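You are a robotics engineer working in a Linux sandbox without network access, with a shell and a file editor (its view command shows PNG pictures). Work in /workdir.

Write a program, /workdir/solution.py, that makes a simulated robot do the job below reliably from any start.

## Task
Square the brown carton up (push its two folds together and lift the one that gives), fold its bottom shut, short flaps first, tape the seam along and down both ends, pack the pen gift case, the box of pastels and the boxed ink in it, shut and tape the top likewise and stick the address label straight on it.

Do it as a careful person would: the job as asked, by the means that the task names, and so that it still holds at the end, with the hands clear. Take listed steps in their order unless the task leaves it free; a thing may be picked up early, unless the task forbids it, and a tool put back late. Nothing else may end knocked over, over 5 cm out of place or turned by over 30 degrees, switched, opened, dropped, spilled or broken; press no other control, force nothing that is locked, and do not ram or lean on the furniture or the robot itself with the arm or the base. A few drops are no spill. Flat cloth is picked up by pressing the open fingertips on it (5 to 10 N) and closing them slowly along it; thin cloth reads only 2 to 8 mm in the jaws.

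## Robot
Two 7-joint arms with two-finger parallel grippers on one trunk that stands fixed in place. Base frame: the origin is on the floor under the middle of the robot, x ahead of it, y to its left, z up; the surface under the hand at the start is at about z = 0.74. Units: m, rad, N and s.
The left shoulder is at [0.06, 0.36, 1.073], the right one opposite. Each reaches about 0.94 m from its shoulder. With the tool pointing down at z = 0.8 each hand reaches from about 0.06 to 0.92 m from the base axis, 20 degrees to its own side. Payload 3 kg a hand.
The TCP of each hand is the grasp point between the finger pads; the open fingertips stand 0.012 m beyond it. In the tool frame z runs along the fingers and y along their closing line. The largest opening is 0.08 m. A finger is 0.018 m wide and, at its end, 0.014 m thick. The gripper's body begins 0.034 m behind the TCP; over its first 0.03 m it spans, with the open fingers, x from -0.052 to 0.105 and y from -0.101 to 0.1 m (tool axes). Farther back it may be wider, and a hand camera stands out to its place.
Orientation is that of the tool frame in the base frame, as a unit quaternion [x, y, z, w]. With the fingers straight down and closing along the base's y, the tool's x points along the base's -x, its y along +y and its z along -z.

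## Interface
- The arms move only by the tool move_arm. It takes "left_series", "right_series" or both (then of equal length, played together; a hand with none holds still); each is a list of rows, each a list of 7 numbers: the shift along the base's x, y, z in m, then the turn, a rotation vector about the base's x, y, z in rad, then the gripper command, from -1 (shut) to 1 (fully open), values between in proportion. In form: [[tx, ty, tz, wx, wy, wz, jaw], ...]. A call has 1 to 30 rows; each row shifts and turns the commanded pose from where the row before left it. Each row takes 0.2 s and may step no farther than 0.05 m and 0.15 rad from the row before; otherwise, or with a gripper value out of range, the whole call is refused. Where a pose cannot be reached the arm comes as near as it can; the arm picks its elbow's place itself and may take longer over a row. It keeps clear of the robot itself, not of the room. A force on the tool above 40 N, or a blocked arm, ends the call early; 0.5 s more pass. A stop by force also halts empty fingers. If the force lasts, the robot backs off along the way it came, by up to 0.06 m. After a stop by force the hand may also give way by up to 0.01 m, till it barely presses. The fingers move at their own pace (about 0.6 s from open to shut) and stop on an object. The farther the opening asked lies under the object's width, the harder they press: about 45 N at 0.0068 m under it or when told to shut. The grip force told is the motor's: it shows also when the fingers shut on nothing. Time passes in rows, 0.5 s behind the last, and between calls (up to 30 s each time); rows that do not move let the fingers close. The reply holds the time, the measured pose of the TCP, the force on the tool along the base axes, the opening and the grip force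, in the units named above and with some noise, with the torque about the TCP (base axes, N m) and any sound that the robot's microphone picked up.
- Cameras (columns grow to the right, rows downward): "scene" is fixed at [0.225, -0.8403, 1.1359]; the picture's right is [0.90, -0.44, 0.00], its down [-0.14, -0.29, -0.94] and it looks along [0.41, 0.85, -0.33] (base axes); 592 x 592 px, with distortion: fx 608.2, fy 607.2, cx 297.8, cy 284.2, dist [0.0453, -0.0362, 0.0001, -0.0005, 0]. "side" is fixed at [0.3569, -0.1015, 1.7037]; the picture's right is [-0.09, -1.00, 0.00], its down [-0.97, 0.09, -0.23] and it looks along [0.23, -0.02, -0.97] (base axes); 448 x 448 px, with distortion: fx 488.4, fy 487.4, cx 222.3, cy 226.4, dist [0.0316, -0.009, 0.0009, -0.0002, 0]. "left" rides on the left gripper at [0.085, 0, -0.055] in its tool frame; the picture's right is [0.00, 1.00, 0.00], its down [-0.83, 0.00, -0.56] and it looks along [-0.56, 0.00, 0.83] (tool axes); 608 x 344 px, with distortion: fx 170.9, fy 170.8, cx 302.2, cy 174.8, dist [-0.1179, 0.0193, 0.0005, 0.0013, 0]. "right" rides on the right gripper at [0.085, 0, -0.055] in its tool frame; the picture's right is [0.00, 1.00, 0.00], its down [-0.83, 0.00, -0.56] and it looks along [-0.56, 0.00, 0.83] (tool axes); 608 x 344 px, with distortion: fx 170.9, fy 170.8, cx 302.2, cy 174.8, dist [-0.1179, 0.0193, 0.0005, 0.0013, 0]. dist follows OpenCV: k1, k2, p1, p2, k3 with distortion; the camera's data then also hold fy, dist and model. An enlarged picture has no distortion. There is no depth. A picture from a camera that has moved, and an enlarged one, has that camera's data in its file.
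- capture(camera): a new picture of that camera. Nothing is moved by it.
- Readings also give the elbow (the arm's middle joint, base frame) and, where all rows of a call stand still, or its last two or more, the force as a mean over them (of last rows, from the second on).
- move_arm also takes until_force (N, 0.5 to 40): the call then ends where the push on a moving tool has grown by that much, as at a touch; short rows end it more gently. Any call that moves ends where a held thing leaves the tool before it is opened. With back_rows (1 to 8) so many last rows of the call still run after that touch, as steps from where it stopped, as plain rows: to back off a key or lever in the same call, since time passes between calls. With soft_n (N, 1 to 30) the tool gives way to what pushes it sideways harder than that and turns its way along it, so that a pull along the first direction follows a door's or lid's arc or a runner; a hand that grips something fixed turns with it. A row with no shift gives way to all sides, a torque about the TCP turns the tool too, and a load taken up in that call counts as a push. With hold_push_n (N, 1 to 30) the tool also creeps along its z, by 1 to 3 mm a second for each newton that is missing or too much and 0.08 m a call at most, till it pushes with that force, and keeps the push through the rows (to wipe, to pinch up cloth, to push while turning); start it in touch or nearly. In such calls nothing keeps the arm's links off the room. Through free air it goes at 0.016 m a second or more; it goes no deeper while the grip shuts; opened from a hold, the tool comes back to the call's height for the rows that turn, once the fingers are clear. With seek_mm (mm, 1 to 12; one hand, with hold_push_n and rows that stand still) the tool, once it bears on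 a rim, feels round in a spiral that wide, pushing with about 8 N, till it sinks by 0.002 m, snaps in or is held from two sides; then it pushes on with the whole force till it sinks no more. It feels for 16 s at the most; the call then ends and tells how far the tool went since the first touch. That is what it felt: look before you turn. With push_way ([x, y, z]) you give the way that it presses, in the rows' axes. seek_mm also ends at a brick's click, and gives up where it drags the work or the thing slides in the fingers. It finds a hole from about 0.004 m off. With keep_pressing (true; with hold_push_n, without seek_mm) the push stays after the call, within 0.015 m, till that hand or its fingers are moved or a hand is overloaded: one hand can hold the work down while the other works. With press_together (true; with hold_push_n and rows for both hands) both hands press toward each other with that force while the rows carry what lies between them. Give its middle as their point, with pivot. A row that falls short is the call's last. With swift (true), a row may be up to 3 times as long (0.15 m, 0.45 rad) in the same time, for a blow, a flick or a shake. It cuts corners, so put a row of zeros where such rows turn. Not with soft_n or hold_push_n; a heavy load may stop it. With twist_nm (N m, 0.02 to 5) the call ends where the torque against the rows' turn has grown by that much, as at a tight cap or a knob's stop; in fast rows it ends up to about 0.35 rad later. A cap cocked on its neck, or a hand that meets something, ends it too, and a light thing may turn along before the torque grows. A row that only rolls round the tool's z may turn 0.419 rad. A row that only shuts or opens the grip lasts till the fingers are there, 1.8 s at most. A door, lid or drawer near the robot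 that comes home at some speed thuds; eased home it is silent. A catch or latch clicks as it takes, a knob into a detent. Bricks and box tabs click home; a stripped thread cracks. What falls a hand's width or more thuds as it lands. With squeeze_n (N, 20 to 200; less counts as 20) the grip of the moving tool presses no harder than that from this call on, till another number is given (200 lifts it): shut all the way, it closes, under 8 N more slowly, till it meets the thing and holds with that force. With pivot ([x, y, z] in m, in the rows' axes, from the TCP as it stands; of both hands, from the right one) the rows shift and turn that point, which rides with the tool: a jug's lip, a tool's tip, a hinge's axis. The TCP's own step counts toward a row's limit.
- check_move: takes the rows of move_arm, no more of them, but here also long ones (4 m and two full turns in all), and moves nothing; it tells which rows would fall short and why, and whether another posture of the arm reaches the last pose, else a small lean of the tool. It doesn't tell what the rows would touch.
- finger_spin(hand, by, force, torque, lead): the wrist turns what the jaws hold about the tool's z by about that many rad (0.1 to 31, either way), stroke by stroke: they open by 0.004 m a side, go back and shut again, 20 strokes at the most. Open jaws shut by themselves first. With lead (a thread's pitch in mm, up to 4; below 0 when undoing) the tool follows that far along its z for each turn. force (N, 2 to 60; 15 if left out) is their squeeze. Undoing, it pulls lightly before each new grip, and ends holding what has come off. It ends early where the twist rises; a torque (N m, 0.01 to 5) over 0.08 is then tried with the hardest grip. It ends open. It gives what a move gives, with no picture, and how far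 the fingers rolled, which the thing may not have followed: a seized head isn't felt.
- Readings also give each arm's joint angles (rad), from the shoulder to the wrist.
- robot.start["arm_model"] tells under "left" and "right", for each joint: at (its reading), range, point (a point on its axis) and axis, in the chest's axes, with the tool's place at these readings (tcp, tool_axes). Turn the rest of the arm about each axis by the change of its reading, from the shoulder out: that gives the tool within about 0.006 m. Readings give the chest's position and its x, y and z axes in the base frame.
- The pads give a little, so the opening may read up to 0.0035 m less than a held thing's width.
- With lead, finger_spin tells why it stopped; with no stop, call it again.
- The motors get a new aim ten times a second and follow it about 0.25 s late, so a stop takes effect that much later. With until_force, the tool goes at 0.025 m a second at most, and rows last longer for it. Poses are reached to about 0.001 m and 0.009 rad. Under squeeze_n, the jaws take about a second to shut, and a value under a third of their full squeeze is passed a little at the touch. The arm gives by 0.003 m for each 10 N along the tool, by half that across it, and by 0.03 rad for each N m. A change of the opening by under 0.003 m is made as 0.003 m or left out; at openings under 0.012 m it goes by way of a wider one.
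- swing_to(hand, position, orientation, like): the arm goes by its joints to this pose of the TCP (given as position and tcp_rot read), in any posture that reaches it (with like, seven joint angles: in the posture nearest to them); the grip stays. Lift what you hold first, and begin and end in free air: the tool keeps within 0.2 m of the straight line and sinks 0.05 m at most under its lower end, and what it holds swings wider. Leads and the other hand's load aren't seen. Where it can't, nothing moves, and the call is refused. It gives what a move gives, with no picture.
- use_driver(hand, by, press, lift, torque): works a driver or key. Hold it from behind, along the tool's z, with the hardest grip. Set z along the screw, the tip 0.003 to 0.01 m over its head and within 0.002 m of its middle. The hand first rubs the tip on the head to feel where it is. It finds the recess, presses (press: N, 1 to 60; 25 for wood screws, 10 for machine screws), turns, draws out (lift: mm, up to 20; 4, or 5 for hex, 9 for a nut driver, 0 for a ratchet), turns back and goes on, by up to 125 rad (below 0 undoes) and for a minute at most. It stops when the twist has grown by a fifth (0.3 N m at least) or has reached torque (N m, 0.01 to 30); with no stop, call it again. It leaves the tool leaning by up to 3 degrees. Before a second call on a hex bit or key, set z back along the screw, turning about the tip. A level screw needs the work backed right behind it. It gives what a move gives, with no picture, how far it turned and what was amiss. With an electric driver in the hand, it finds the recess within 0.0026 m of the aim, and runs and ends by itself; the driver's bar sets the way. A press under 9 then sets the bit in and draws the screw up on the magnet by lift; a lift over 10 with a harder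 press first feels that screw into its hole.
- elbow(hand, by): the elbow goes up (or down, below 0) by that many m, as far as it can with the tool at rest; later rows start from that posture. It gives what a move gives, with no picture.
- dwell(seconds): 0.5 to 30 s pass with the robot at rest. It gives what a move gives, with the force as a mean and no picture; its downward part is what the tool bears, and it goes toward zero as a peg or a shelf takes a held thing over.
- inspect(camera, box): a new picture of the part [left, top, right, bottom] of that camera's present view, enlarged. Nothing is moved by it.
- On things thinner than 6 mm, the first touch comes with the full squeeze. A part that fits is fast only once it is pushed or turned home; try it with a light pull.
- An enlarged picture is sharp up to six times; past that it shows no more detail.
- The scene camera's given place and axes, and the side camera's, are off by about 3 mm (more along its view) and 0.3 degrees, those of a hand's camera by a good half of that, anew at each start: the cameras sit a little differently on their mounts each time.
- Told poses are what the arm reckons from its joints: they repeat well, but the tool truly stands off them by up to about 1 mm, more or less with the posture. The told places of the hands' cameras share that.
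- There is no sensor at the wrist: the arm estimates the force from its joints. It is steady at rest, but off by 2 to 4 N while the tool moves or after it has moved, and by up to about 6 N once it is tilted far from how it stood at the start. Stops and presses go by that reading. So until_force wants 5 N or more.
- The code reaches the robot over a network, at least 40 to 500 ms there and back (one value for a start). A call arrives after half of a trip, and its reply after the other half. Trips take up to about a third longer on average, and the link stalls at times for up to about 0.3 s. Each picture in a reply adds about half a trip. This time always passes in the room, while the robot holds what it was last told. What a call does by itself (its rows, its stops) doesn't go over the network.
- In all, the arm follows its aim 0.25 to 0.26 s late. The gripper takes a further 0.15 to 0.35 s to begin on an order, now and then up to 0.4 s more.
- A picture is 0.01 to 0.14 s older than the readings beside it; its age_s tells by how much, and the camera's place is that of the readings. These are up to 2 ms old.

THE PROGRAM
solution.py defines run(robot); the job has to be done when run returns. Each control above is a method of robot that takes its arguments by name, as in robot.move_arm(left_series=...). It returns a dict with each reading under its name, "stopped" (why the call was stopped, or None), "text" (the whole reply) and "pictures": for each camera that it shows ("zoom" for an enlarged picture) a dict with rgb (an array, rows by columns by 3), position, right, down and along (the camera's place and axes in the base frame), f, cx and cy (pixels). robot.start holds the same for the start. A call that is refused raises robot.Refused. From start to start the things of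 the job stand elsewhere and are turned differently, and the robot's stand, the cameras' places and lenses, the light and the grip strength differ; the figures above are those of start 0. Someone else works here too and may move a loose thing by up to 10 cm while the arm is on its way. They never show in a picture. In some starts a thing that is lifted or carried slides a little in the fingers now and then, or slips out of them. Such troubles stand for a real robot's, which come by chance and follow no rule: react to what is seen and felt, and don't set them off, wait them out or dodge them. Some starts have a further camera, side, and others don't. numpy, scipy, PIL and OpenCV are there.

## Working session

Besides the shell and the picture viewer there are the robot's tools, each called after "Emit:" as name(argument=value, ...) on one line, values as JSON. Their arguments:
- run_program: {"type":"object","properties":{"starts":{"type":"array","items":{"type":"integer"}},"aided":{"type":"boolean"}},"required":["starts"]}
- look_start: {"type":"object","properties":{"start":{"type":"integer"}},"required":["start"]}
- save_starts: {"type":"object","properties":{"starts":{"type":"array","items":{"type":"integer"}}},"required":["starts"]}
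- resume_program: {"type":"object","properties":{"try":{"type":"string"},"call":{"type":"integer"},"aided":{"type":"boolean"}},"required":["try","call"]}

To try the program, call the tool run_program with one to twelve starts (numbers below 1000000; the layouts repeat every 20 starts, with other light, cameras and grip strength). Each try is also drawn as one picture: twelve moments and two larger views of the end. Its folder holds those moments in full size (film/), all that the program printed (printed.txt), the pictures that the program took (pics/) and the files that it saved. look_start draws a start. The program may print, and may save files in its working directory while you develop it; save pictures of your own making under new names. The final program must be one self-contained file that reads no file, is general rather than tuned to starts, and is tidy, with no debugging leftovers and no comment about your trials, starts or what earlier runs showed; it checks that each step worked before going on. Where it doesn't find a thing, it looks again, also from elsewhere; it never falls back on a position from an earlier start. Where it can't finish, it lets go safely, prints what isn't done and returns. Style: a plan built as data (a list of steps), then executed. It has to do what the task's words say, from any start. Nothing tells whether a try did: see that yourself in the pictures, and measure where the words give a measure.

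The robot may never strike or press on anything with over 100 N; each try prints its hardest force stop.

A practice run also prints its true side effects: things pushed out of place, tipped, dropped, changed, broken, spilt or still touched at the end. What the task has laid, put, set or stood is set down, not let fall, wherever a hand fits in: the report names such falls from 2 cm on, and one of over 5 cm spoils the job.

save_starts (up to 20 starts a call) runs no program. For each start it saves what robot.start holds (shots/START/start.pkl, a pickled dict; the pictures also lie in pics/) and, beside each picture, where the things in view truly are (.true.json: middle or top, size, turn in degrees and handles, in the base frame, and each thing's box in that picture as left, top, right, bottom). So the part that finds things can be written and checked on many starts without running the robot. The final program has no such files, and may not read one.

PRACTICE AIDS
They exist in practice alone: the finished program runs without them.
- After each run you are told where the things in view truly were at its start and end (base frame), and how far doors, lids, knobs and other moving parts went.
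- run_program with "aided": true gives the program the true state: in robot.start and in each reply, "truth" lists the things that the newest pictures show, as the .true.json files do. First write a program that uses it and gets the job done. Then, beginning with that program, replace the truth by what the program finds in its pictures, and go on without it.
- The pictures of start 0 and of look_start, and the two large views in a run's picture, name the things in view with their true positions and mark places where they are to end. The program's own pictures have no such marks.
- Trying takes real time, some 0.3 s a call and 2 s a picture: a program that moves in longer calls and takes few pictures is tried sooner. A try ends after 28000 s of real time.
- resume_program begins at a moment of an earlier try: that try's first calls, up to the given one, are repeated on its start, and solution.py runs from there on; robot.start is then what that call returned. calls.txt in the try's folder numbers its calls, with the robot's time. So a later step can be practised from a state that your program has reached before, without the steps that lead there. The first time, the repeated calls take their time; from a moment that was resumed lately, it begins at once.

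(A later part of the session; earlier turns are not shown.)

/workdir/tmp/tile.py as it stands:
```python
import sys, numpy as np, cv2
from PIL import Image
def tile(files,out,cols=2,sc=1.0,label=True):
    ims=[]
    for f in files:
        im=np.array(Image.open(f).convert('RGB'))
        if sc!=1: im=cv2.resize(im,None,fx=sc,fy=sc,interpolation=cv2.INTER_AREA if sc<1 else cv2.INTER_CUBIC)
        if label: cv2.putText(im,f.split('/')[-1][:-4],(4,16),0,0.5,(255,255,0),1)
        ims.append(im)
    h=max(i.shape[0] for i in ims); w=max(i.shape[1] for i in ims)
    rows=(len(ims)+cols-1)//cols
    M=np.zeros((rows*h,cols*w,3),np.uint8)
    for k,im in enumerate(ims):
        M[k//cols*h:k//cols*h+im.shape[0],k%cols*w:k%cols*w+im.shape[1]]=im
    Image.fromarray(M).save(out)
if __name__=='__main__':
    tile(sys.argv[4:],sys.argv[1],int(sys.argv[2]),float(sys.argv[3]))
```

Emit:
run_program(starts=[6,5,1,14], aided=true)

```text
start 6: the program ran to its end; ended at 2 s after 4 calls; force stops 0; side effects: none; picture: runs/003_start6/film.png
truly, at the start (base frame, m): brown carton middle [0.614, -0.208, 0.742], turned -105.0 degrees; pen gift case middle [0.483, 0.102, 0.753], turned 59.0 degrees; brown carton inside top [0.574, -0.197, 0.813], turned -105.0 degrees; box of pastels middle [0.601, 0.02, 0.752], turned -100.0 degrees; boxed ink middle [0.462, -0.033, 0.766], turned -167.0 degrees; address label middle [0.692, 0.084, 0.815], turned -94.0 degrees; label feeder middle [0.718, 0.082, 0.777], turned -94.0 degrees; brown carton back wall middle [0.577, -0.343, 0.751], turned to 178.0 degrees (shut 90.0, open 0.0); brown carton back bottom flap middle [0.496, -0.32, 0.751], turned to 0.0 degrees (shut 90.0, open 0.0); brown carton back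 top flap middle [0.658, -0.365, 0.751], turned to 0.0 degrees (shut 90.0, open 0.0); brown carton front bottom flap middle [0.534, -0.185, 0.742], turned to 0.0 degrees (shut 90.0, open 0.0); brown carton front top flap middle [0.695, -0.23, 0.742], turned to 0.0 degrees (shut 90.0, open 0.0); brown carton left wall middle [0.624, -0.174, 0.748], turned to 2.0 degrees (shut 90.0, open 0.0); blue tape gun middle [0.705, -0.547, 0.769], turned -3.0 degrees; brown carton left bottom flap middle [0.547, -0.153, 0.748], turned to 0.0 degrees (shut 90.0, open 0.0); brown carton left top flap middle [0.701, -0.195, 0.748], turned to 0.0 degrees (shut 90.0, open 0.0)
truly, at the end (base frame, m): brown carton middle [0.614, -0.208, 0.742], turned -105.0 degrees; pen gift case middle [0.483, 0.102, 0.753], turned 59.0 degrees; brown carton inside top [0.574, -0.197, 0.813], turned -105.0 degrees; box of pastels middle [0.601, 0.02, 0.752], turned -100.0 degrees; boxed ink middle [0.462, -0.033, 0.766], turned -167.0 degrees; address label middle [0.692, 0.084, 0.815], turned -94.0 degrees; label feeder middle [0.718, 0.082, 0.777], turned -94.0 degrees; brown carton back wall middle [0.577, -0.343, 0.751], turned to 178.0 degrees (shut 90.0, open 0.0); brown carton back bottom flap middle [0.496, -0.32, 0.751], turned to 0.0 degrees (shut 90.0, open 0.0); brown carton back top flap middle [0.658, -0.365, 0.751], turned to 0.0 degrees (shut 90.0, open 0.0); brown carton front bottom flap middle [0.534, -0.185, 0.742], turned to 0.0 degrees (shut 90.0, open 0.0); brown carton front top flap middle [0.695, -0.23, 0.742], turned to 0.0 degrees (shut 90.0, open 0.0); brown carton left wall middle [0.624, -0.174, 0.748], turned to 2.0 degrees (shut 90.0, open 0.0); blue tape gun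 middle [0.705, -0.547, 0.769], turned -3.0 degrees; brown carton left bottom flap middle [0.547, -0.153, 0.748], turned to 0.0 degrees (shut 90.0, open 0.0); brown carton left top flap middle [0.701, -0.195, 0.748], turned to 0.0 degrees (shut 90.0, open 0.0)
truly, parts that move: brown carton back wall turns from 90 (shut) to 0 (open) degrees: 178 at the start, 178 to 178 on the way, 178 at the end; brown carton back bottom flap turns from 90 (shut) to 0 (open) degrees: 0 at the start, 0 to 0 on the way, 0 at the end; brown carton back top flap turns from 90 (shut) to 0 (open) degrees: 0 at the start, 0 to 0 on the way, 0 at the end; brown carton front bottom flap turns from 90 (shut) to 0 (open) degrees: 0 at the start, 0 to 0 on the way, 0 at the end; brown carton front top flap turns from 90 (shut) to 0 (open) degrees: 0 at the start, 0 to 0 on the way, 0 at the end; brown carton left wall turns from 90 (shut) to 0 (open) degrees: 2 at the start, 2 to 2 on the way, 2 at the end; brown carton left bottom flap turns from 90 (shut) to 0 (open) degrees: 0 at the start, 0 to 0 on the way, 0 at the end; brown carton left top flap turns from 90 (shut) to 0 (open) degrees: 0 at the start, 0 to 0 on the way, 0 at the end
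{'name': 'blue tape gun', 'centre': [0.705, -0.547, 0.769], 'size': [0.307, 0.125, 0.058], 'yaw': -3.0, 'tilt': 0, 'foot_top_z': [0.74, 0.798], 'handles': [[0.611, -0.559, 0.769]]}

start 5: the program ran to its end; ended at 1 s after 4 calls; force stops 0; side effects: none; picture: runs/003_start5/film.png
truly, at the start (base frame, m): brown carton middle [0.465, -0.071, 0.742], turned -88.0 degrees; pen gift case middle [0.317, 0.183, 0.753], turned -91.0 degrees; brown carton inside top [0.423, -0.073, 0.813], turned -88.0 degrees; box of pastels middle [0.425, 0.191, 0.752], turned 80.0 degrees; boxed ink middle [0.478, 0.093, 0.766], turned -159.0 degrees; address label middle [0.592, 0.166, 0.815], turned -56.0 degrees; carton leaflet middle [0.784, -0.177, 0.873], turned -88.0 degrees; brown carton back top flap middle [0.553, -0.209, 0.751], turned to 0.0 degrees (shut 90.0, open 0.0); brown carton back wall middle [0.469, -0.211, 0.751], turned to 178.0 degrees (shut 90.0, open 0.0); brown carton front top flap middle [0.549, -0.069, 0.742], turned to 0.0 degrees (shut 90.0, open 0.0); brown carton right wall middle [0.47, -0.247, 0.744], turned to 2.0 degrees (shut 90.0, open 0.0); brown carton left top flap middle [0.544, -0.034, 0.748], turned to 0.0 degrees (shut 90.0, open 0.0); label feeder middle [0.613, 0.18, 0.777], turned -56.0 degrees; blue tape gun middle [0.497, -0.409, 0.769], turned 18.0 degrees; brown carton left wall middle [0.464, -0.036, 0.748], turned to 2.0 degrees (shut 90.0, open 0.0); brown carton back bottom flap middle [0.385, -0.214, 0.751], turned to 0.0 degrees (shut 90.0, open 0.0)
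truly, at the end (base frame, m): brown carton middle [0.465, -0.071, 0.742], turned -88.0 degrees; pen gift case middle [0.317, 0.183, 0.753], turned -91.0 degrees; brown carton inside top [0.423, -0.073, 0.813], turned -88.0 degrees; box of pastels middle [0.425, 0.191, 0.752], turned 80.0 degrees; boxed ink middle [0.478, 0.093, 0.766], turned -159.0 degrees; address label middle [0.592, 0.166, 0.815], turned -56.0 degrees; carton leaflet middle [0.784, -0.177, 0.873], turned -88.0 degrees; brown carton back top flap middle [0.553, -0.209, 0.751], turned to 0.0 degrees (shut 90.0, open 0.0); brown carton back wall middle [0.469, -0.211, 0.751], turned to 178.0 degrees (shut 90.0, open 0.0); brown carton front top flap middle [0.549, -0.069, 0.742], turned to 0.0 degrees (shut 90.0, open 0.0); brown carton right wall middle [0.47, -0.247, 0.744], turned to 2.0 degrees (shut 90.0, open 0.0); brown carton left top flap middle [0.544, -0.034, 0.748], turned to 0.0 degrees (shut 90.0, open 0.0); label feeder middle [0.613, 0.18, 0.777], turned -56.0 degrees; blue tape gun middle [0.497, -0.409, 0.769], turned 18.0 degrees; brown carton left wall middle [0.464, -0.036, 0.748], turned to 2.0 degrees (shut 90.0, open 0.0); brown carton back bottom flap middle [0.385, -0.214, 0.751], turned to 0.0 degrees (shut 90.0, open 0.0)
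truly, parts that move: brown carton back top flap turns from 90 (shut) to 0 (open) degrees: 0 at the start, 0 to 0 on the way, 0 at the end; brown carton back wall turns from 90 (shut) to 0 (open) degrees: 178 at the start, 178 to 178 on the way, 178 at the end; brown carton front top flap turns from 90 (shut) to 0 (open) degrees: 0 at the start, 0 to 0 on the way, 0 at the end; brown carton right wall turns from 90 (shut) to 0 (open) degrees: 2 at the start, 2 to 2 on the way, 2 at the end; brown carton left top flap turns from 90 (shut) to 0 (open) degrees: 0 at the start, 0 to 0 on the way, 0 at the end; brown carton left wall turns from 90 (shut) to 0 (open) degrees: 2 at the start, 2 to 2 on the way, 2 at the end; brown carton back bottom flap turns from 90 (shut) to 0 (open) degrees: 0 at the start, 0 to 0 on the way, 0 at the end
{'name': 'blue tape gun', 'centre': [0.497, -0.409, 0.769], 'size': [0.307, 0.125, 0.058], 'yaw': 18.0, 'tilt': 0, 'foot_top_z': [0.74, 0.798], 'handles': [[0.413, -0.454, 0.769]]}

start 1: the program ran to its end; ended at 2 s after 4 calls; force stops 0; side effects: none; picture: runs/003_start1/film.png
truly, at the start (base frame, m): brown carton middle [0.506, -0.248, 0.742], turned -97.0 degrees; pen gift case middle [0.371, 0.056, 0.753], turned 68.0 degrees; brown carton inside top [0.464, -0.243, 0.813], turned -97.0 degrees; box of pastels middle [0.488, -0.074, 0.752], turned 26.0 degrees; boxed ink middle [0.612, -0.114, 0.766], turned 92.0 degrees; address label middle [0.552, 0.049, 0.815], turned -82.0 degrees; label feeder middle [0.577, 0.053, 0.777], turned -82.0 degrees; brown carton back bottom flap middle [0.405, -0.376, 0.751], turned to 0.0 degrees (shut 90.0, open 0.0); brown carton back wall middle [0.489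, -0.387, 0.751], turned to 178.0 degrees (shut 90.0, open 0.0); brown carton back top flap middle [0.572, -0.397, 0.751], turned to 0.0 degrees (shut 90.0, open 0.0); brown carton front bottom flap middle [0.423, -0.237, 0.742], turned to 0.0 degrees (shut 90.0, open 0.0); brown carton left bottom flap middle [0.431, -0.203, 0.748], turned to 0.0 degrees (shut 90.0, open 0.0); brown carton left wall middle [0.51, -0.213, 0.748], turned to 2.0 degrees (shut 90.0, open 0.0); brown carton front top flap middle [0.589, -0.258, 0.742], turned to 0.0 degrees (shut 90.0, open 0.0); brown carton left top flap middle [0.589, -0.223, 0.748], turned to 0.0 degrees (shut 90.0, open 0.0); blue tape gun middle [0.542, -0.615, 0.769], turned 4.0 degrees
truly, at the end (base frame, m): brown carton middle [0.506, -0.248, 0.742], turned -97.0 degrees; pen gift case middle [0.371, 0.056, 0.753], turned 68.0 degrees; brown carton inside top [0.464, -0.243, 0.813], turned -97.0 degrees; box of pastels middle [0.488, -0.074, 0.752], turned 26.0 degrees; boxed ink middle [0.612, -0.114, 0.766], turned 92.0 degrees; address label middle [0.552, 0.049, 0.815], turned -82.0 degrees; label feeder middle [0.577, 0.053, 0.777], turned -82.0 degrees; brown carton back bottom flap middle [0.405, -0.376, 0.751], turned to 0.0 degrees (shut 90.0, open 0.0); brown carton back wall middle [0.489, -0.387, 0.751], turned to 178.0 degrees (shut 90.0, open 0.0); brown carton back top flap middle [0.572, -0.397, 0.751], turned to 0.0 degrees (shut 90.0, open 0.0); brown carton front bottom flap middle [0.423, -0.237, 0.742], turned to 0.0 degrees (shut 90.0, open 0.0); brown carton left bottom flap middle [0.431, -0.203, 0.748], turned to 0.0 degrees (shut 90.0, open 0.0); brown carton left wall middle [0.51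, -0.213, 0.748], turned to 2.0 degrees (shut 90.0, open 0.0); brown carton front top flap middle [0.589, -0.258, 0.742], turned to 0.0 degrees (shut 90.0, open 0.0); brown carton left top flap middle [0.589, -0.223, 0.748], turned to 0.0 degrees (shut 90.0, open 0.0); blue tape gun middle [0.542, -0.615, 0.769], turned 4.0 degrees
truly, parts that move: brown carton back bottom flap turns from 90 (shut) to 0 (open) degrees: 0 at the start, 0 to 0 on the way, 0 at the end; brown carton back wall turns from 90 (shut) to 0 (open) degrees: 178 at the start, 178 to 178 on the way, 178 at the end; brown carton back top flap turns from 90 (shut) to 0 (open) degrees: 0 at the start, 0 to 0 on the way, 0 at the end; brown carton front bottom flap turns from 90 (shut) to 0 (open) degrees: 0 at the start, 0 to 0 on the way, 0 at the end; brown carton left bottom flap turns from 90 (shut) to 0 (open) degrees: 0 at the start, 0 to 0 on the way, 0 at the end; brown carton left wall turns from 90 (shut) to 0 (open) degrees: 2 at the start, 2 to 2 on the way, 2 at the end; brown carton front top flap turns from 90 (shut) to 0 (open) degrees: 0 at the start, 0 to 0 on the way, 0 at the end; brown carton left top flap turns from 90 (shut) to 0 (open) degrees: 0 at the start, 0 to 0 on the way, 0 at the end
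{'name': 'blue tape gun', 'centre': [0.542, -0.615, 0.769], 'size': [0.307, 0.125, 0.058], 'yaw': 4.0, 'tilt': 0, 'foot_top_z': [0.74, 0.798], 'handles': [[0.45, -0.639, 0.769]]}

start 14: the program ran to its end; ended at 1 s after 4 calls; force stops 0; side effects: none; picture: runs/003_start14/film.png
truly, at the start (base frame, m): brown carton middle [0.601, -0.124, 0.742], turned -120.0 degrees; pen gift case middle [0.475, 0.101, 0.753], turned -102.0 degrees; brown carton inside top [0.564, -0.103, 0.813], turned -120.0 degrees; box of pastels middle [0.612, 0.072, 0.752], turned -55.0 degrees; boxed ink middle [0.759, -0.057, 0.766], turned -30.0 degrees; address label middle [0.738, 0.1, 0.815], turned -85.0 degrees; brown carton back top flap middle [0.604, -0.287, 0.751], turned to 0.0 degrees (shut 90.0, open 0.0); brown carton back wall middle [0.531, -0.246, 0.751], turned to 178.0 degrees (shut 90.0, open 0.0); brown carton front top flap middle [0.673, -0.166, 0.742], turned to 0.0 degrees (shut 90.0, open 0.0); brown carton left top flap middle [0.688, -0.133, 0.748], turned to 0.0 degrees (shut 90.0, open 0.0); brown carton back bottom flap middle [0.458, -0.204, 0.751], turned to 0.0 degrees (shut 90.0, open 0.0); brown carton left wall middle [0.618, -0.094, 0.748], turned to 2.0 degrees (shut 90.0, open 0.0); brown carton right bottom flap middle [0.444, -0.237, 0.744], turned to -0.0 degrees (shut 90.0, open 0.0); label feeder middle [0.763, 0.102, 0.777], turned -85.0 degrees; blue tape gun middle [0.654, -0.514, 0.769], turned 18.0 degrees; brown carton front bottom flap middle [0.528, -0.083, 0.742], turned to 0.0 degrees (shut 90.0, open 0.0)
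truly, at the end (base frame, m): brown carton middle [0.601, -0.124, 0.742], turned -120.0 degrees; pen gift case middle [0.475, 0.101, 0.753], turned -102.0 degrees; brown carton inside top [0.564, -0.103, 0.813], turned -120.0 degrees; box of pastels middle [0.612, 0.072, 0.752], turned -55.0 degrees; boxed ink middle [0.759, -0.057, 0.766], turned -30.0 degrees; address label middle [0.738, 0.1, 0.815], turned -85.0 degrees; brown carton back top flap middle [0.604, -0.287, 0.751], turned to 0.0 degrees (shut 90.0, open 0.0); brown carton back wall middle [0.531, -0.246, 0.751], turned to 178.0 degrees (shut 90.0, open 0.0); brown carton front top flap middle [0.673, -0.166, 0.742], turned to 0.0 degrees (shut 90.0, open 0.0); brown carton left top flap middle [0.688, -0.133, 0.748], turned to 0.0 degrees (shut 90.0, open 0.0); brown carton back bottom flap middle [0.458, -0.204, 0.751], turned to 0.0 degrees (shut 90.0, open 0.0); brown carton left wall middle [0.618, -0.094, 0.748], turned to 2.0 degrees (shut 90.0, open 0.0); brown carton right bottom flap middle [0.444, -0.237, 0.744], turned to -0.0 degrees (shut 90.0, open 0.0); label feeder middle [0.763, 0.102, 0.777], turned -85.0 degrees; blue tape gun middle [0.654, -0.514, 0.769], turned 18.0 degrees; brown carton front bottom flap middle [0.528, -0.083, 0.742], turned to 0.0 degrees (shut 90.0, open 0.0)
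truly, parts that move: brown carton back top flap turns from 90 (shut) to 0 (open) degrees: 0 at the start, 0 to 0 on the way, 0 at the end; brown carton back wall turns from 90 (shut) to 0 (open) degrees: 178 at the start, 178 to 178 on the way, 178 at the end; brown carton front top flap turns from 90 (shut) to 0 (open) degrees: 0 at the start, 0 to 0 on the way, 0 at the end; brown carton left top flap turns from 90 (shut) to 0 (open) degrees: 0 at the start, 0 to 0 on the way, 0 at the end; brown carton back bottom flap turns from 90 (shut) to 0 (open) degrees: 0 at the start, 0 to 0 on the way, 0 at the end; brown carton left wall turns from 90 (shut) to 0 (open) degrees: 2 at the start, 2 to 2 on the way, 2 at the end; brown carton right bottom flap turns from 90 (shut) to 0 (open) degrees: -0 at the start, -0 to -0 on the way, -0 at the end; brown carton front bottom flap turns from 90 (shut) to 0 (open) degrees: 0 at the start, 0 to 0 on the way, 0 at the end
{'name': 'blue tape gun', 'centre': [0.654, -0.514, 0.769], 'size': [0.307, 0.125, 0.058], 'yaw': 18.0, 'tilt': 0, 'foot_top_z': [0.74, 0.798], 'handles': [[0.57, -0.56, 0.769]]}
```

```bash
cd /workdir; R=runs/003_start; python3 tmp/tile.py tmp/v.png 4 0.85 ${R}6/side_gun.png ${R}6/side_head.png ${R}1/side_gun.png ${R}1/side_head.png ${R}5/side_gun.png ${R}5/side_head.png ${R}14/scene_gun.png ${R}14/scene_head.png
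```

```text
(no output)
```

View /workdir/tmp/v.png

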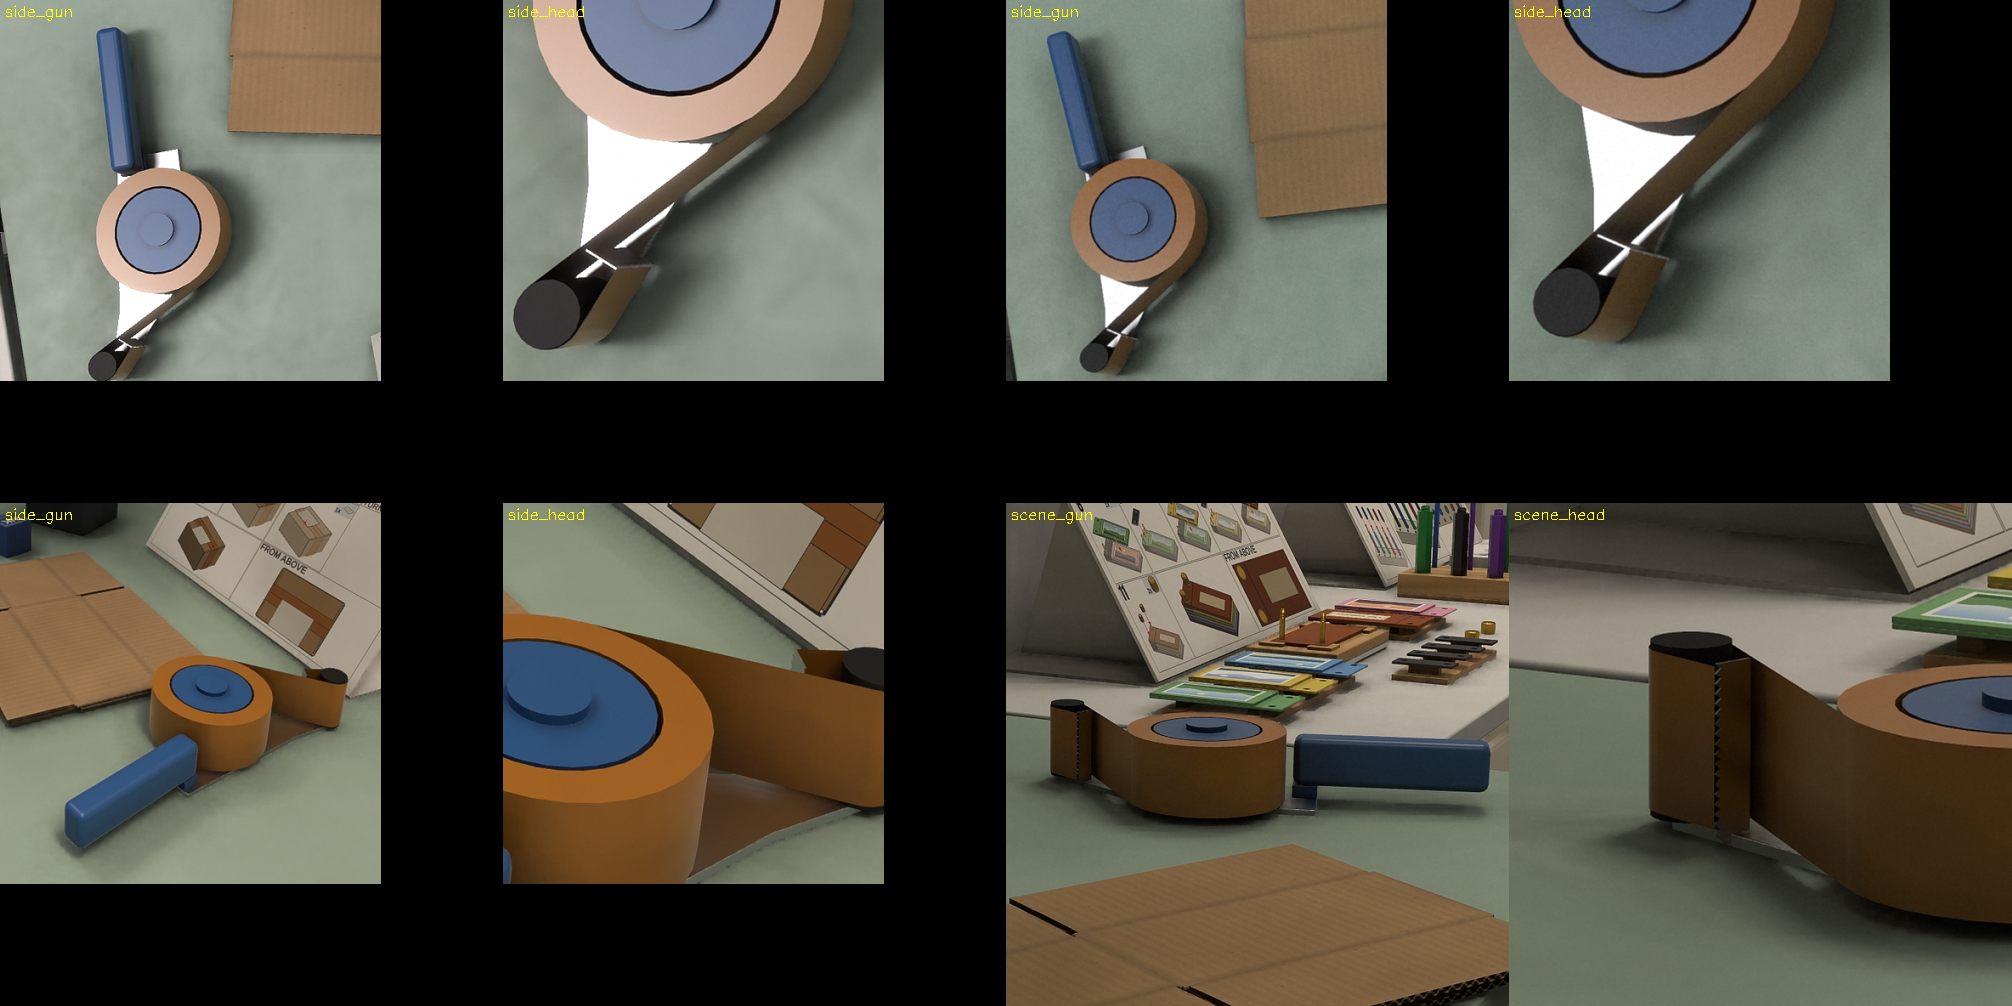

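```bash
cd /workdir; cat > tmp/ortho.py <<'E'
import json, numpy as np, cv2
from PIL import Image
def load(f):
    c=json.load(open(f[:-4]+'.json')); c={k:(np.array(v) if isinstance(v,list) else v) for k,v in c.items()}
    c['rgb']=np.array(Image.open(f).convert('RGB')); return c
def project(c,P):
    d=np.asarray(P,float)-c['position']; z=d@c['along']; x=d@c['right']/z; y=d@c['down']/z
    if 'dist' in c:
        k1,k2,p1,p2,k3=c['dist']; r=x*x+y*y; g=1+k1*r+k2*r*r+k3*r**3
        x,y=x*g+2*p1*x*y+p2*(r+2*x*x), y*g+p1*(r+2*y*y)+2*p2*x*y
    return np.stack([c['cx']+c['f']*x, c['cy']+c.get('fy',c['f'])*y],-1), z
def ortho(c,o,ex,ey,xr,yr,res,grid=0.01):
    xs=np.arange(xr[0],xr[1],res); ys=np.arange(yr[1],yr[0],-res)
    X,Y=np.meshgrid(xs,ys); P=np.array(o)+X[...,None]*np.array(ex)+Y[...,None]*np.array(ey)
    uv,z=project(c,P); uv[z<=0]=-10
    im=cv2.remap(c['rgb'],uv[...,0].astype('f4'),uv[...,1].astype('f4'),cv2.INTER_CUBIC)
    if grid:
        for gx in np.arange(np.ceil(xr[0]/grid),xr[1]/grid):
            for gy in np.arange(np.ceil(yr[0]/grid),yr[1]/grid):
                u=int(round((gx*grid-xr[0])/res)); v=int(round((yr[1]-gy*grid)/res))
                big=gx%5==0 and gy%5==0
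                cv2.circle(im,(u,v),2 if big else 1,(255,0,0) if big else (255,255,0),-1)
                if big: cv2.putText(im,f'{gx*grid*1000:.0f},{gy*grid*1000:.0f}',(u+3,v-3),0,0.35,(255,0,255),1)
    return im
E
python3 - <<'E'
import sys; sys.path.insert(0,'/workdir/tmp')
from ortho import *
c=load('/workdir/runs/003_start6/pics/003_zoom.png'); h=load('/workdir/runs/003_start6/pics/004_zoom.png')
a=np.radians(-3); ex=[np.cos(a),np.sin(a),0]; ey=[-np.sin(a),np.cos(a),0]
A=ortho(c,[0.611,-0.559,0.795],ex,ey,(-0.08,0.28),(-0.06,0.1),0.0003)
B=ortho(h,[0.611,-0.559,0.795],ex,ey,(0.16,0.28),(-0.03,0.04),0.0001,0.01)
W=max(A.shape[1],B.shape[1]); A=np.pad(A,((0,0),(0,W-A.shape[1]),(0,0))); B=np.pad(B,((0,0),(0,W-B.shape[1]),(0,0)))
Image.fromarray(np.vstack([A,B])).save('/workdir/tmp/v.png')
E
cat > solution.py <<'E'
import numpy as np, json, time, os
def run(robot):
    print(os.getcwd(), os.path.exists('/workdir/tmp/ortho.py'))
    t=time.time()
    r=robot.move_arm(right_series=[[0,0,-0.02,0,0,0,-1]]*3)
    print(time.time()-t, list(r.keys()), list(r['pictures'].keys())); print(r['text'][:900])
    print([t['name'] for t in r['truth']])
    t=time.time()
    r=robot.move_arm(right_series=[[0,0,0.005,0,0,0,-1]]*30, left_series=[[0,0,0.0,0,0,0,1]]*30)
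    print(time.time()-t, r['time_s'], list(r['pictures'].keys()))
    t=time.time()
    r=robot.dwell(seconds=5)
    print(time.time()-t, r['time_s'], list(r.keys()))
    t=time.time()
    r=robot.check_move(right_series=[[0.9,0,0,0,0,0,-1]])
    print(time.time()-t, r)
E
```

```text
(no output)
```

View /workdir/tmp/v.png

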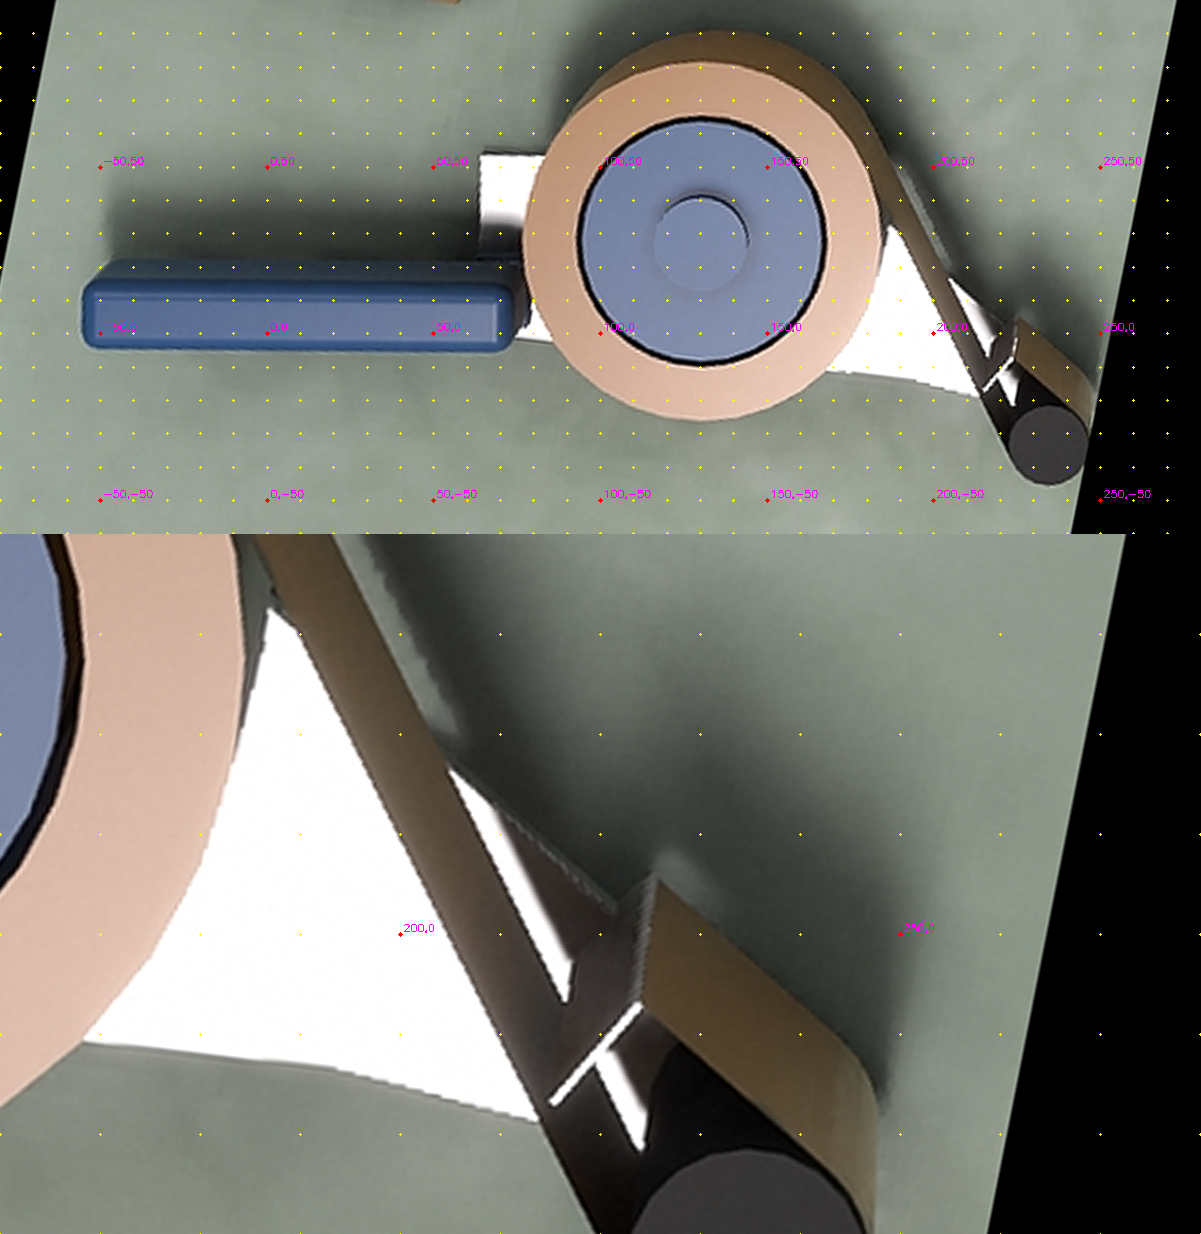

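Emit:
run_program(starts=[9], aided=true)

```text
start 9: the program ran to its end; ended at 15 s after 4 calls; force stops 0; side effects: none; picture: runs/004_start9/film.png
truly, at the start (base frame, m): brown carton middle [0.54, -0.17, 0.742], turned -90.0 degrees; pen gift case middle [0.45, 0.075, 0.753], turned -93.0 degrees; brown carton inside top [0.498, -0.17, 0.813], turned -90.0 degrees; box of pastels middle [0.563, 0.166, 0.752], turned -178.0 degrees; boxed ink middle [0.54, 0.01, 0.766], turned -84.0 degrees; address label middle [0.66, 0.1, 0.815], turned -90.0 degrees; brown carton back wall middle [0.54, -0.31, 0.751], turned to 178.0 degrees (shut 90.0, open 0.0); brown carton back bottom flap middle [0.456, -0.31, 0.751], turned to 0.0 degrees (shut 90.0, open 0.0); brown carton right wall middle [0.54, -0.345, 0.744], turned to 2.0 degrees (shut 90.0, open 0.0); brown carton right bottom flap middle [0.46, -0.345, 0.744], turned to -0.0 degrees (shut 90.0, open 0.0); brown carton back top flap middle [0.624, -0.31, 0.751], turned to 0.0 degrees (shut 90.0, open 0.0); brown carton front bottom flap middle [0.456, -0.17, 0.742], turned to 0.0 degrees (shut 90.0, open 0.0); brown carton left wall middle [0.54, -0.135, 0.748], turned to 2.0 degrees (shut 90.0, open 0.0); brown carton right top flap middle [0.62, -0.345, 0.744], turned to -0.0 degrees (shut 90.0, open 0.0); brown carton left bottom flap middle [0.46, -0.135, 0.748], turned to 0.0 degrees (shut 90.0, open 0.0); brown carton front top flap middle [0.624, -0.17, 0.742], turned to 0.0 degrees (shut 90.0, open 0.0)
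truly, at the end (base frame, m): brown carton middle [0.54, -0.17, 0.742], turned -90.0 degrees; pen gift case middle [0.45, 0.075, 0.753], turned -93.0 degrees; brown carton inside top [0.498, -0.17, 0.813], turned -90.0 degrees; box of pastels middle [0.563, 0.166, 0.752], turned -178.0 degrees; boxed ink middle [0.54, 0.01, 0.766], turned -84.0 degrees; address label middle [0.66, 0.1, 0.815], turned -90.0 degrees; brown carton back wall middle [0.54, -0.31, 0.751], turned to 178.0 degrees (shut 90.0, open 0.0); brown carton back bottom flap middle [0.456, -0.31, 0.751], turned to 0.0 degrees (shut 90.0, open 0.0); label feeder middle [0.686, 0.1, 0.777], turned -90.0 degrees; brown carton right wall middle [0.54, -0.345, 0.744], turned to 2.0 degrees (shut 90.0, open 0.0); brown carton right bottom flap middle [0.46, -0.345, 0.744], turned to -0.0 degrees (shut 90.0, open 0.0); brown carton back top flap middle [0.624, -0.31, 0.751], turned to 0.0 degrees (shut 90.0, open 0.0); brown carton front bottom flap middle [0.456, -0.17, 0.742], turned to 0.0 degrees (shut 90.0, open 0.0); brown carton left wall middle [0.54, -0.135, 0.748], turned to 2.0 degrees (shut 90.0, open 0.0); brown carton right top flap middle [0.62, -0.345, 0.744], turned to -0.0 degrees (shut 90.0, open 0.0); brown carton left bottom flap middle [0.46, -0.135, 0.748], turned to 0.0 degrees (shut 90.0, open 0.0)
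truly, parts that move: brown carton back wall turns from 90 (shut) to 0 (open) degrees: 178 at the start, 178 to 178 on the way, 178 at the end; brown carton back bottom flap turns from 90 (shut) to 0 (open) degrees: 0 at the start, 0 to 0 on the way, 0 at the end; brown carton right wall turns from 90 (shut) to 0 (open) degrees: 2 at the start, 2 to 2 on the way, 2 at the end; brown carton right bottom flap turns from 90 (shut) to 0 (open) degrees: -0 at the start, -0 to -0 on the way, -0 at the end; brown carton back top flap turns from 90 (shut) to 0 (open) degrees: 0 at the start, 0 to 0 on the way, 0 at the end; brown carton front bottom flap turns from 90 (shut) to 0 (open) degrees: 0 at the start, 0 to 0 on the way, 0 at the end; brown carton left wall turns from 90 (shut) to 0 (open) degrees: 2 at the start, 2 to 2 on the way, 2 at the end; brown carton right top flap turns from 90 (shut) to 0 (open) degrees: -0 at the start, -0 to -0 on the way, -0 at the end
{'name': 'box of pastels', 'centre': [0.563, 0.166, 0.752], 'size': [0.092, 0.052, 0.024], 'yaw': -178.0, 'tilt': 0, 'foot_top_z': [0.74, 0.764]}, {'name': 'boxed ink', 'centre': [0.54, 0.01, 0.766], 'size': [0.048, 0.048, 0.052], 'yaw': -84.0, 'tilt': 0, 'foot_top_z': [0.74, 0.792]}, {'name': 'address label', 'centre': [0.66, 0.1, 0.815], 'size': [0.076, 0.114, 0.0], 'yaw': -90.0, 'tilt': 0, 'foot_top_z': [0.814, 0.816]}, {'name': 'brown carton back wall', 'centre': [0.54, -0.31, 0.751], 'moves': 'turns', 'axis': [-1.0, 0.0, 0.0], 'pivot': [0.54, -0.415, 0.749], 'now': 178.0, 'shut_open': [90.0, 0.0]}, {'name': 'brown carton back bottom flap', 'centre': [0.456, -0.31, 0.751], 'handles': [[0.429, -0.344, 0.751]], 'moves': 'turns', 'axis': [0.0, -1.0, 0.0], 'pivot': [0.492, -0.31, 0.751], 'now': 0.0, 'shut_open':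 [90.0, 0.0]}, {'name': 'label feeder', 'centre': [0.686, 0.1, 0.777], 'size': [0.12, 0.118, 0.075], 'yaw': -90.0, 'tilt': 0, 'foot_top_z': [0.74, 0.815]}, {'name': 'brown carton right wall', 'centre': [0.54, -0.345, 0.744], 'moves': 'turns', 'axis': [-1.0, 0.0, 0.0], 'pivot': [0.54, -0.275, 0.743], 'now': 2.0, 'shut_open': [90.0, 0.0]}, {'name': 'brown carton right bottom flap', 'centre': [0.46, -0.345, 0.744], 'handles': [[0.433, -0.323, 0.743]], 'moves': 'turns', 'axis': [0.0, 1.0, -0.03], 'pivot': [0.496, -0.345, 0.744], 'now': -0.0, 'shut_open': [90.0, 0.0]}, {'name': 'brown carton back top flap', 'centre': [0.624, -0.31, 0.751], 'handles': [[0.651, -0.31, 0.751]], 'moves': 'turns', 'axis': [0.0, 1.0, 0.0], 'pivot': [0.588, -0.31, 0.751], 'now': 0.0, 'shut_open': [90.0, 0.0]}, {'name': 'brown carton front bottom flap', 'centre': [0.456, -0.17, 0.742], 'handles': [[0.429, -0.136, 0.742]], 'moves': 'turns', 'axis': [0.0, 1.0, 0.0], 'pivot': [0.492, -0.17, 0.742], 'now': 0.0, 'shut_open': [90.0, 0.0]}, {'name': 'brown carton left wall', 'centre': [0.54, -0.135, 0.748], 'moves': 'turns', 'axis': [-1.0, 0.0, 0.0], 'pivot': [0.54, -0.205, 0.749], 'now': 2.0, 'shut_open': [90.0, 0.0]}, {'name': 'brown carton right top flap', 'centre': [0.62, -0.345, 0.744], 'handles': [[0.647, -0.345, 0.744]], 'moves': 'turns', 'axis': [0.0, -1.0, 0.03], 'pivot': [0.584, -0.345, 0.744], 'now': -0.0, 'shut_open': [90.0, 0.0]}, {'name': 'brown carton left bottom flap', 'centre': [0.46, -0.135, 0.748], 'handles': [[0.433, -0.157, 0.749]], 'moves': 'turns', 'axis': [0.0, -1.0, 0.03], 'pivot': [0.496, -0.135, 0.748], 'now': 0.0, 'shut_open': [90.0, 0.0]}], 'pictures': {}}
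```

```bash
cd /workdir; cut -c1-420 runs/004_start9/printed.txt; cat runs/004_start9/calls.txt; ls runs/004_start9/pics
```

```text
/workdir/runs/004_start9 True
0.8721139430999756 ['stopped', 'text', 'time_s', 'left_position', 'left_tcp_rot', 'left_contact_force', 'left_torque', 'left_opening', 'left_grasp_force', 'left_joint angles', 'left_elbow', 'right_position', 'right_tcp_rot', 'right_contact_force', 'right_torque', 'right_opening', 'right_grasp_force', 'right_joint angles', 'right_elbow', "right joints allow a turn about the tool's z of", 'chest position', 'chest axes'
time_s: 1.8
left_position: [0.4879, 0.1892, 1.0456]
left_tcp_rot: [0.0, 1.0, 0.0, -0.001]
left_contact_force: [0.1, 0.1, 0.5]
left_torque: [0.01, 0.0, -0.02]
left_opening: 0.0799
left_grasp_force: 0.1
left_joint angles: [0.26, -0.23, 0.115, 2.395, 0.031, 0.979, 0.354]
left_elbow: [0.0651, 0.3488, 1.3988]
right_position: [0.5145, -0.2686, 0.9402]
right_tcp_rot: [-0.001, 1.0, -0.002, -0.001]
right_contact_force: [-0.9, -1.1, -0.3]
right_torque: [0.35, -0.34, 0.06]
right_opening: 0.0
right_grasp_force: 19.8
right_joint angles: [0.099, -0.044, 0.099, 2.499, 0.002, 0.686, 0.195]
right_elbow: [0.127, -0.3449, 1.392]
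right joints allow a turn about the tool's z of: [1.745, -3.84]
chest position: [0.0001, -0.0001, 1.073]
chest axes: [[1.0, 0.0, 0.0], [0.0, 1.0, 0.0], [0.0, 0.0, 1.0]]
['brown carton', 'pen gift case', 'brown carton inside', 'box of pastels', 'boxed ink', 'address label', 'brown carton back wall', 'brown carton back bottom flap', 'brown carton right wall', 'brown carton right bottom flap', 'brown carton back top flap', 'brown carton front bottom flap', 'brown carton left wall', 'brown carton right top flap', 'brown carton left bottom flap', 'brown carton front top flap']
3.4319660663604736 8.5 []
2.9925572872161865 14.3 ['stopped', 'text', 'time_s', 'left_position', 'left_tcp_rot', 'left_contact_force', 'left_mean force', 'left_torque', 'left_opening', 'left_grasp_force', 'left_joint angles', 'left_elbow', 'right_position', 'right_tcp_rot', 'right_contact_force', 'right_mean force', 'right_torque', 'right_opening', 'right_grasp_force', 'right_joint angles', 'right_elbow', 'chest position', 'chest axes', 'trut
0.6980664730072021 {'stopped': None, 'text': 'right hand would fall short: row 1 (row 1: the arm is stretched; short by 0.588 m and 0.0 rad; no clear posture reaches the last pose from here)', 'right hand would fall short': 'row 1 (row 1: the arm is stretched; short by 0.588 m and 0.0 rad; no clear posture reaches the last pose from here)', 'truth': [{'name': 'brown carton', 'centre': [0.54, -0.17, 0.742], 'size': [0
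1 1.8 s move_arm
2 8.5 s move_arm
3 14.3 s dwell
4 14.6 s check_move
000_left.json
000_left.png
000_right.json
000_right.png
000_scene.json
000_scene.png
000_side.json
000_side.png
```

```bash
mkdir -p /workdir/dev; cd /workdir/dev; cp ../tmp/ortho.py ../tmp/tile.py .; cat > lib.py <<'E'
import numpy as np, json, time, cv2
from PIL import Image
from scipy.spatial.transform import Rotation as Rot
from ortho import project, ortho
np.set_printoptions(precision=4,suppress=True,linewidth=200)
rad=np.radians; deg=np.degrees
X,Y,Z=np.eye(3)
def rv(axis,a): return Rot.from_rotvec(np.asarray(axis,float)/np.linalg.norm(axis)*rad(a)).as_matrix()
DOWN=np.diag([-1.,1,-1])
def tool(z,x):
    z=np.asarray(z,float); z=z/np.linalg.norm(z); x=np.asarray(x,float); x=x-z*(x@z); x/=np.linalg.norm(x)
    return np.stack([x,np.cross(z,x),z],1)
def down(yaw): return rv(Z,yaw)@DOWN
def V(*a): return np.array(a,float)
def jaw(w): return float(np.clip(w/0.04-1,-1,1))
class Bot:
    def __init__(s,robot):
        s.r=robot; s.log=open('log.txt','w'); s.n=0; s.last=robot.start; s.truth={}
        s.note(robot.start)
        if 'left_position' not in robot.start: s.note(robot.dwell(seconds=0.5))
        s.cmd={h:s.pose(h) for h in ('left','right')}
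        s.w={h:(s.last[h+'_opening'] if s.last[h+'_grasp_force']<5 else 0.0) for h in ('left','right')}
    def p(s,*a): print(*a,file=s.log,flush=True)
    def note(s,r):
        if 'left_position' in r: s.last=r
        s.fresh=set()
        for t in r.get('truth') or []: s.truth[t['name'].replace('brown carton ','')]=t; s.fresh.add(t['name'].replace('brown carton ',''))
        return r
    def pose(s,h): return np.array(s.last[h+'_position']), Rot.from_quat(s.last[h+'_tcp_rot']).as_matrix()
    def force(s,h): return np.array(s.last[h+'_contact_force'])
    def go(s,left=None,right=None,v=0.03,w=0.12,tag='',sync=False,**kw):
        """left/right: list of (p,R,width); None keeps the value"""
        ways={h:(x if isinstance(x,list) else [x]) for h,x in (('left',left),('right',right)) if x is not None}
        if sync:
            for h in ways: s.cmd[h]=s.pose(h)
        cur={h:s.cmd[h]+(s.w[h],) for h in ways}; rows={h:[] for h in ways}; poses={h:[] for h in ways}
        for i in range(max(len(x) for x in ways.values())):
            seg={}; n=1
            for h,x in ways.items():
                g=x[min(i,len(x)-1)]; g=tuple(g)+(None,)*(3-len(g)); g=tuple(c if a is None else a for a,c in zip(g,cur[h]))
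                d=np.asarray(g[0])-cur[h][0]; a=Rot.from_matrix(g[1]@cur[h][1].T).as_rotvec()
                n=max(n,int(np.ceil(np.linalg.norm(d)/v-1e-6)),int(np.ceil(np.linalg.norm(a)/w-1e-6))); seg[h]=(d,a,g)
            for h,(d,a,g) in seg.items():
                for k in range(1,n+1):
                    rows[h].append([*map(float,d/n),*map(float,a/n),jaw(g[2])])
                    poses[h].append((cur[h][0]+d*k/n,Rot.from_rotvec(a*k/n).as_matrix()@cur[h][1],g[2]))
                cur[h]=(np.asarray(g[0],float),g[1],g[2])
        N=len(next(iter(rows.values())))
        for i in range(0,N,30):
            r=s.note(s.r.move_arm(**{h+'_series':x[i:i+30] for h,x in rows.items()},**kw))
            for h in ways:
                g=poses[h][min(i+29,N-1)]; s.cmd[h]=g[:2]; s.w[h]=g[2]
            if r['stopped'] or 'hold_push_n' in kw or 'soft_n' in kw:
                for h in ways: s.cmd[h]=s.pose(h)
            if r['stopped']: break
        s.show(tag,ways); return r
    def show(s,tag,hands=('left','right')):
        r=s.last; o=f"[{r['time_s']:.0f}] {tag}"
        for h in hands:
            p,R=s.pose(h); e=p-s.cmd[h][0]; ea=deg(Rot.from_matrix(R@s.cmd[h][1].T).magnitude())
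            o+=f" | {h[0].upper()} {p.round(3)} e{(e*1000).round(1)} {ea:.1f}d F{s.force(h).round(1)} o{r[h+'_opening']*1000:.1f}/{r[h+'_grasp_force']:.0f}"
        if r['stopped']: o+=' STOP '+str(r['stopped'])[:150]
        for k in r:
            if 'sound' in k or 'hear' in k: o+=f' {k}:{r[k]}'
        s.p(o)
    def grip(s,h,w,n=4,**kw):
        r=s.note(s.r.move_arm(**{h+'_series':[[0,0,0,0,0,0,jaw(w)]]*n},**kw)); s.w[h]=w; s.show('grip',[h]); return r
    def wait(s,t=0.5): s.note(s.r.dwell(seconds=t))
    def snap(s,name,cam='scene',at=None,size=0.5):
        if at is None:
            r=s.note(s.r.capture(camera=cam)); p=r['pictures'][cam]
        else:
            c=s.cam(cam); uv,z=project(c,at); h=size*c['f']/z/2; H,W=c['rgb'].shape[:2]; h=min(h,min(H,W)/2-1)
            u=np.clip(uv[0],h,W-h); v=np.clip(uv[1],h,H-h)
            r=s.note(s.r.inspect(camera=cam,box=[int(u-h),int(v-h),int(u+h),int(v+h)])); p=r['pictures']['zoom']
        s.n+=1; f=f's{s.n:02d}_{name}'; Image.fromarray(p['rgb']).save(f+'.png')
        json.dump({k:(v.tolist() if hasattr(v,'tolist') else v) for k,v in p.items() if k!='rgb'},open(f+'.json','w'))
        return p
    def cam(s,cam):
        if not hasattr(s,'cams'): s.cams=dict(s.r.start.get('pictures') or {})
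        if cam not in s.cams or cam in('left','right'): s.cams[cam]=s.note(s.r.capture(camera=cam))['pictures'][cam]
        return s.cams[cam]
    def carton(s,tag=''):
        T=s.truth; c=T.get('brown carton'); o=f'   carton {tag}: '
        if c: o+=f"{c['centre']} yaw {c['yaw']} tilt {c['tilt']}{'' if 'brown carton' in s.fresh else '(old)'} |"
        for n in sorted(T):
            if 'now' in T[n] and n in s.fresh: o+=' '+''.join(w[0] for w in n.split()).upper().replace('F','f',0)+f"={T[n]['now']:.0f}"
        s.p(o)
E
cat > ../solution.py <<'E'
import sys; sys.path.insert(0,'/workdir/dev')
from lib import *
def run(robot):
    b=Bot(robot)
    c=b.truth['brown carton']; C=V(*c['centre']); a=rad(c['yaw']); u=V(np.cos(a),np.sin(a),0); v=np.cross(Z,u)
    fl=C-0.105*u; fr=C+0.245*u; cr=C+0.105*u
    RL=rv(v,-20)@tool(-Z,-u); RR=tool(-Z,u)
    b.p(RL)
    tipL=fl-0.018*u; tipL[2]=0.7445; tipR=fr+0.018*u; tipR[2]=0.743
    pL=tipL-0.012*RL[:,2]; pR=tipR-0.012*RR[:,2]
    b.go(left=(pL+V(0,0,.12),RL,0.05),right=(pR+V(0,0,.12),RR,0.05))
    b.snap('hover',at=pL+V(0,0,.15),size=0.4)
    b.go(left=(pL,),right=(pR,),v=0.02,tag='down')
    b.snap('down',at=C+0.07*u,size=0.6); b.carton()
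    b.go(left=(pL+0.008*u,),right=(pR-0.008*u,),v=0.003,tag='in')
    for i in range(5):
        b.go(right=(b.cmd['right'][0]-0.0015*u,),v=0.003,tag='in'); b.carton()
        if abs(b.force('right')@u)>9: break
    b.snap('in',at=C+0.07*u,size=0.6)
    p0=b.cmd['right'][0].copy()
    for th in (5,10,20,30,45,60):
        b.go(right=(p0+0.14*((np.cos(rad(th))-np.cos(rad(2)))*u+(np.sin(rad(th))-np.sin(rad(2)))*Z),),v=0.008,tag=f'arc{th}'); b.show('',['left']); b.carton()
    b.snap('arc',at=C+0.07*u,size=0.6)
E
```

```text
(no output)
```

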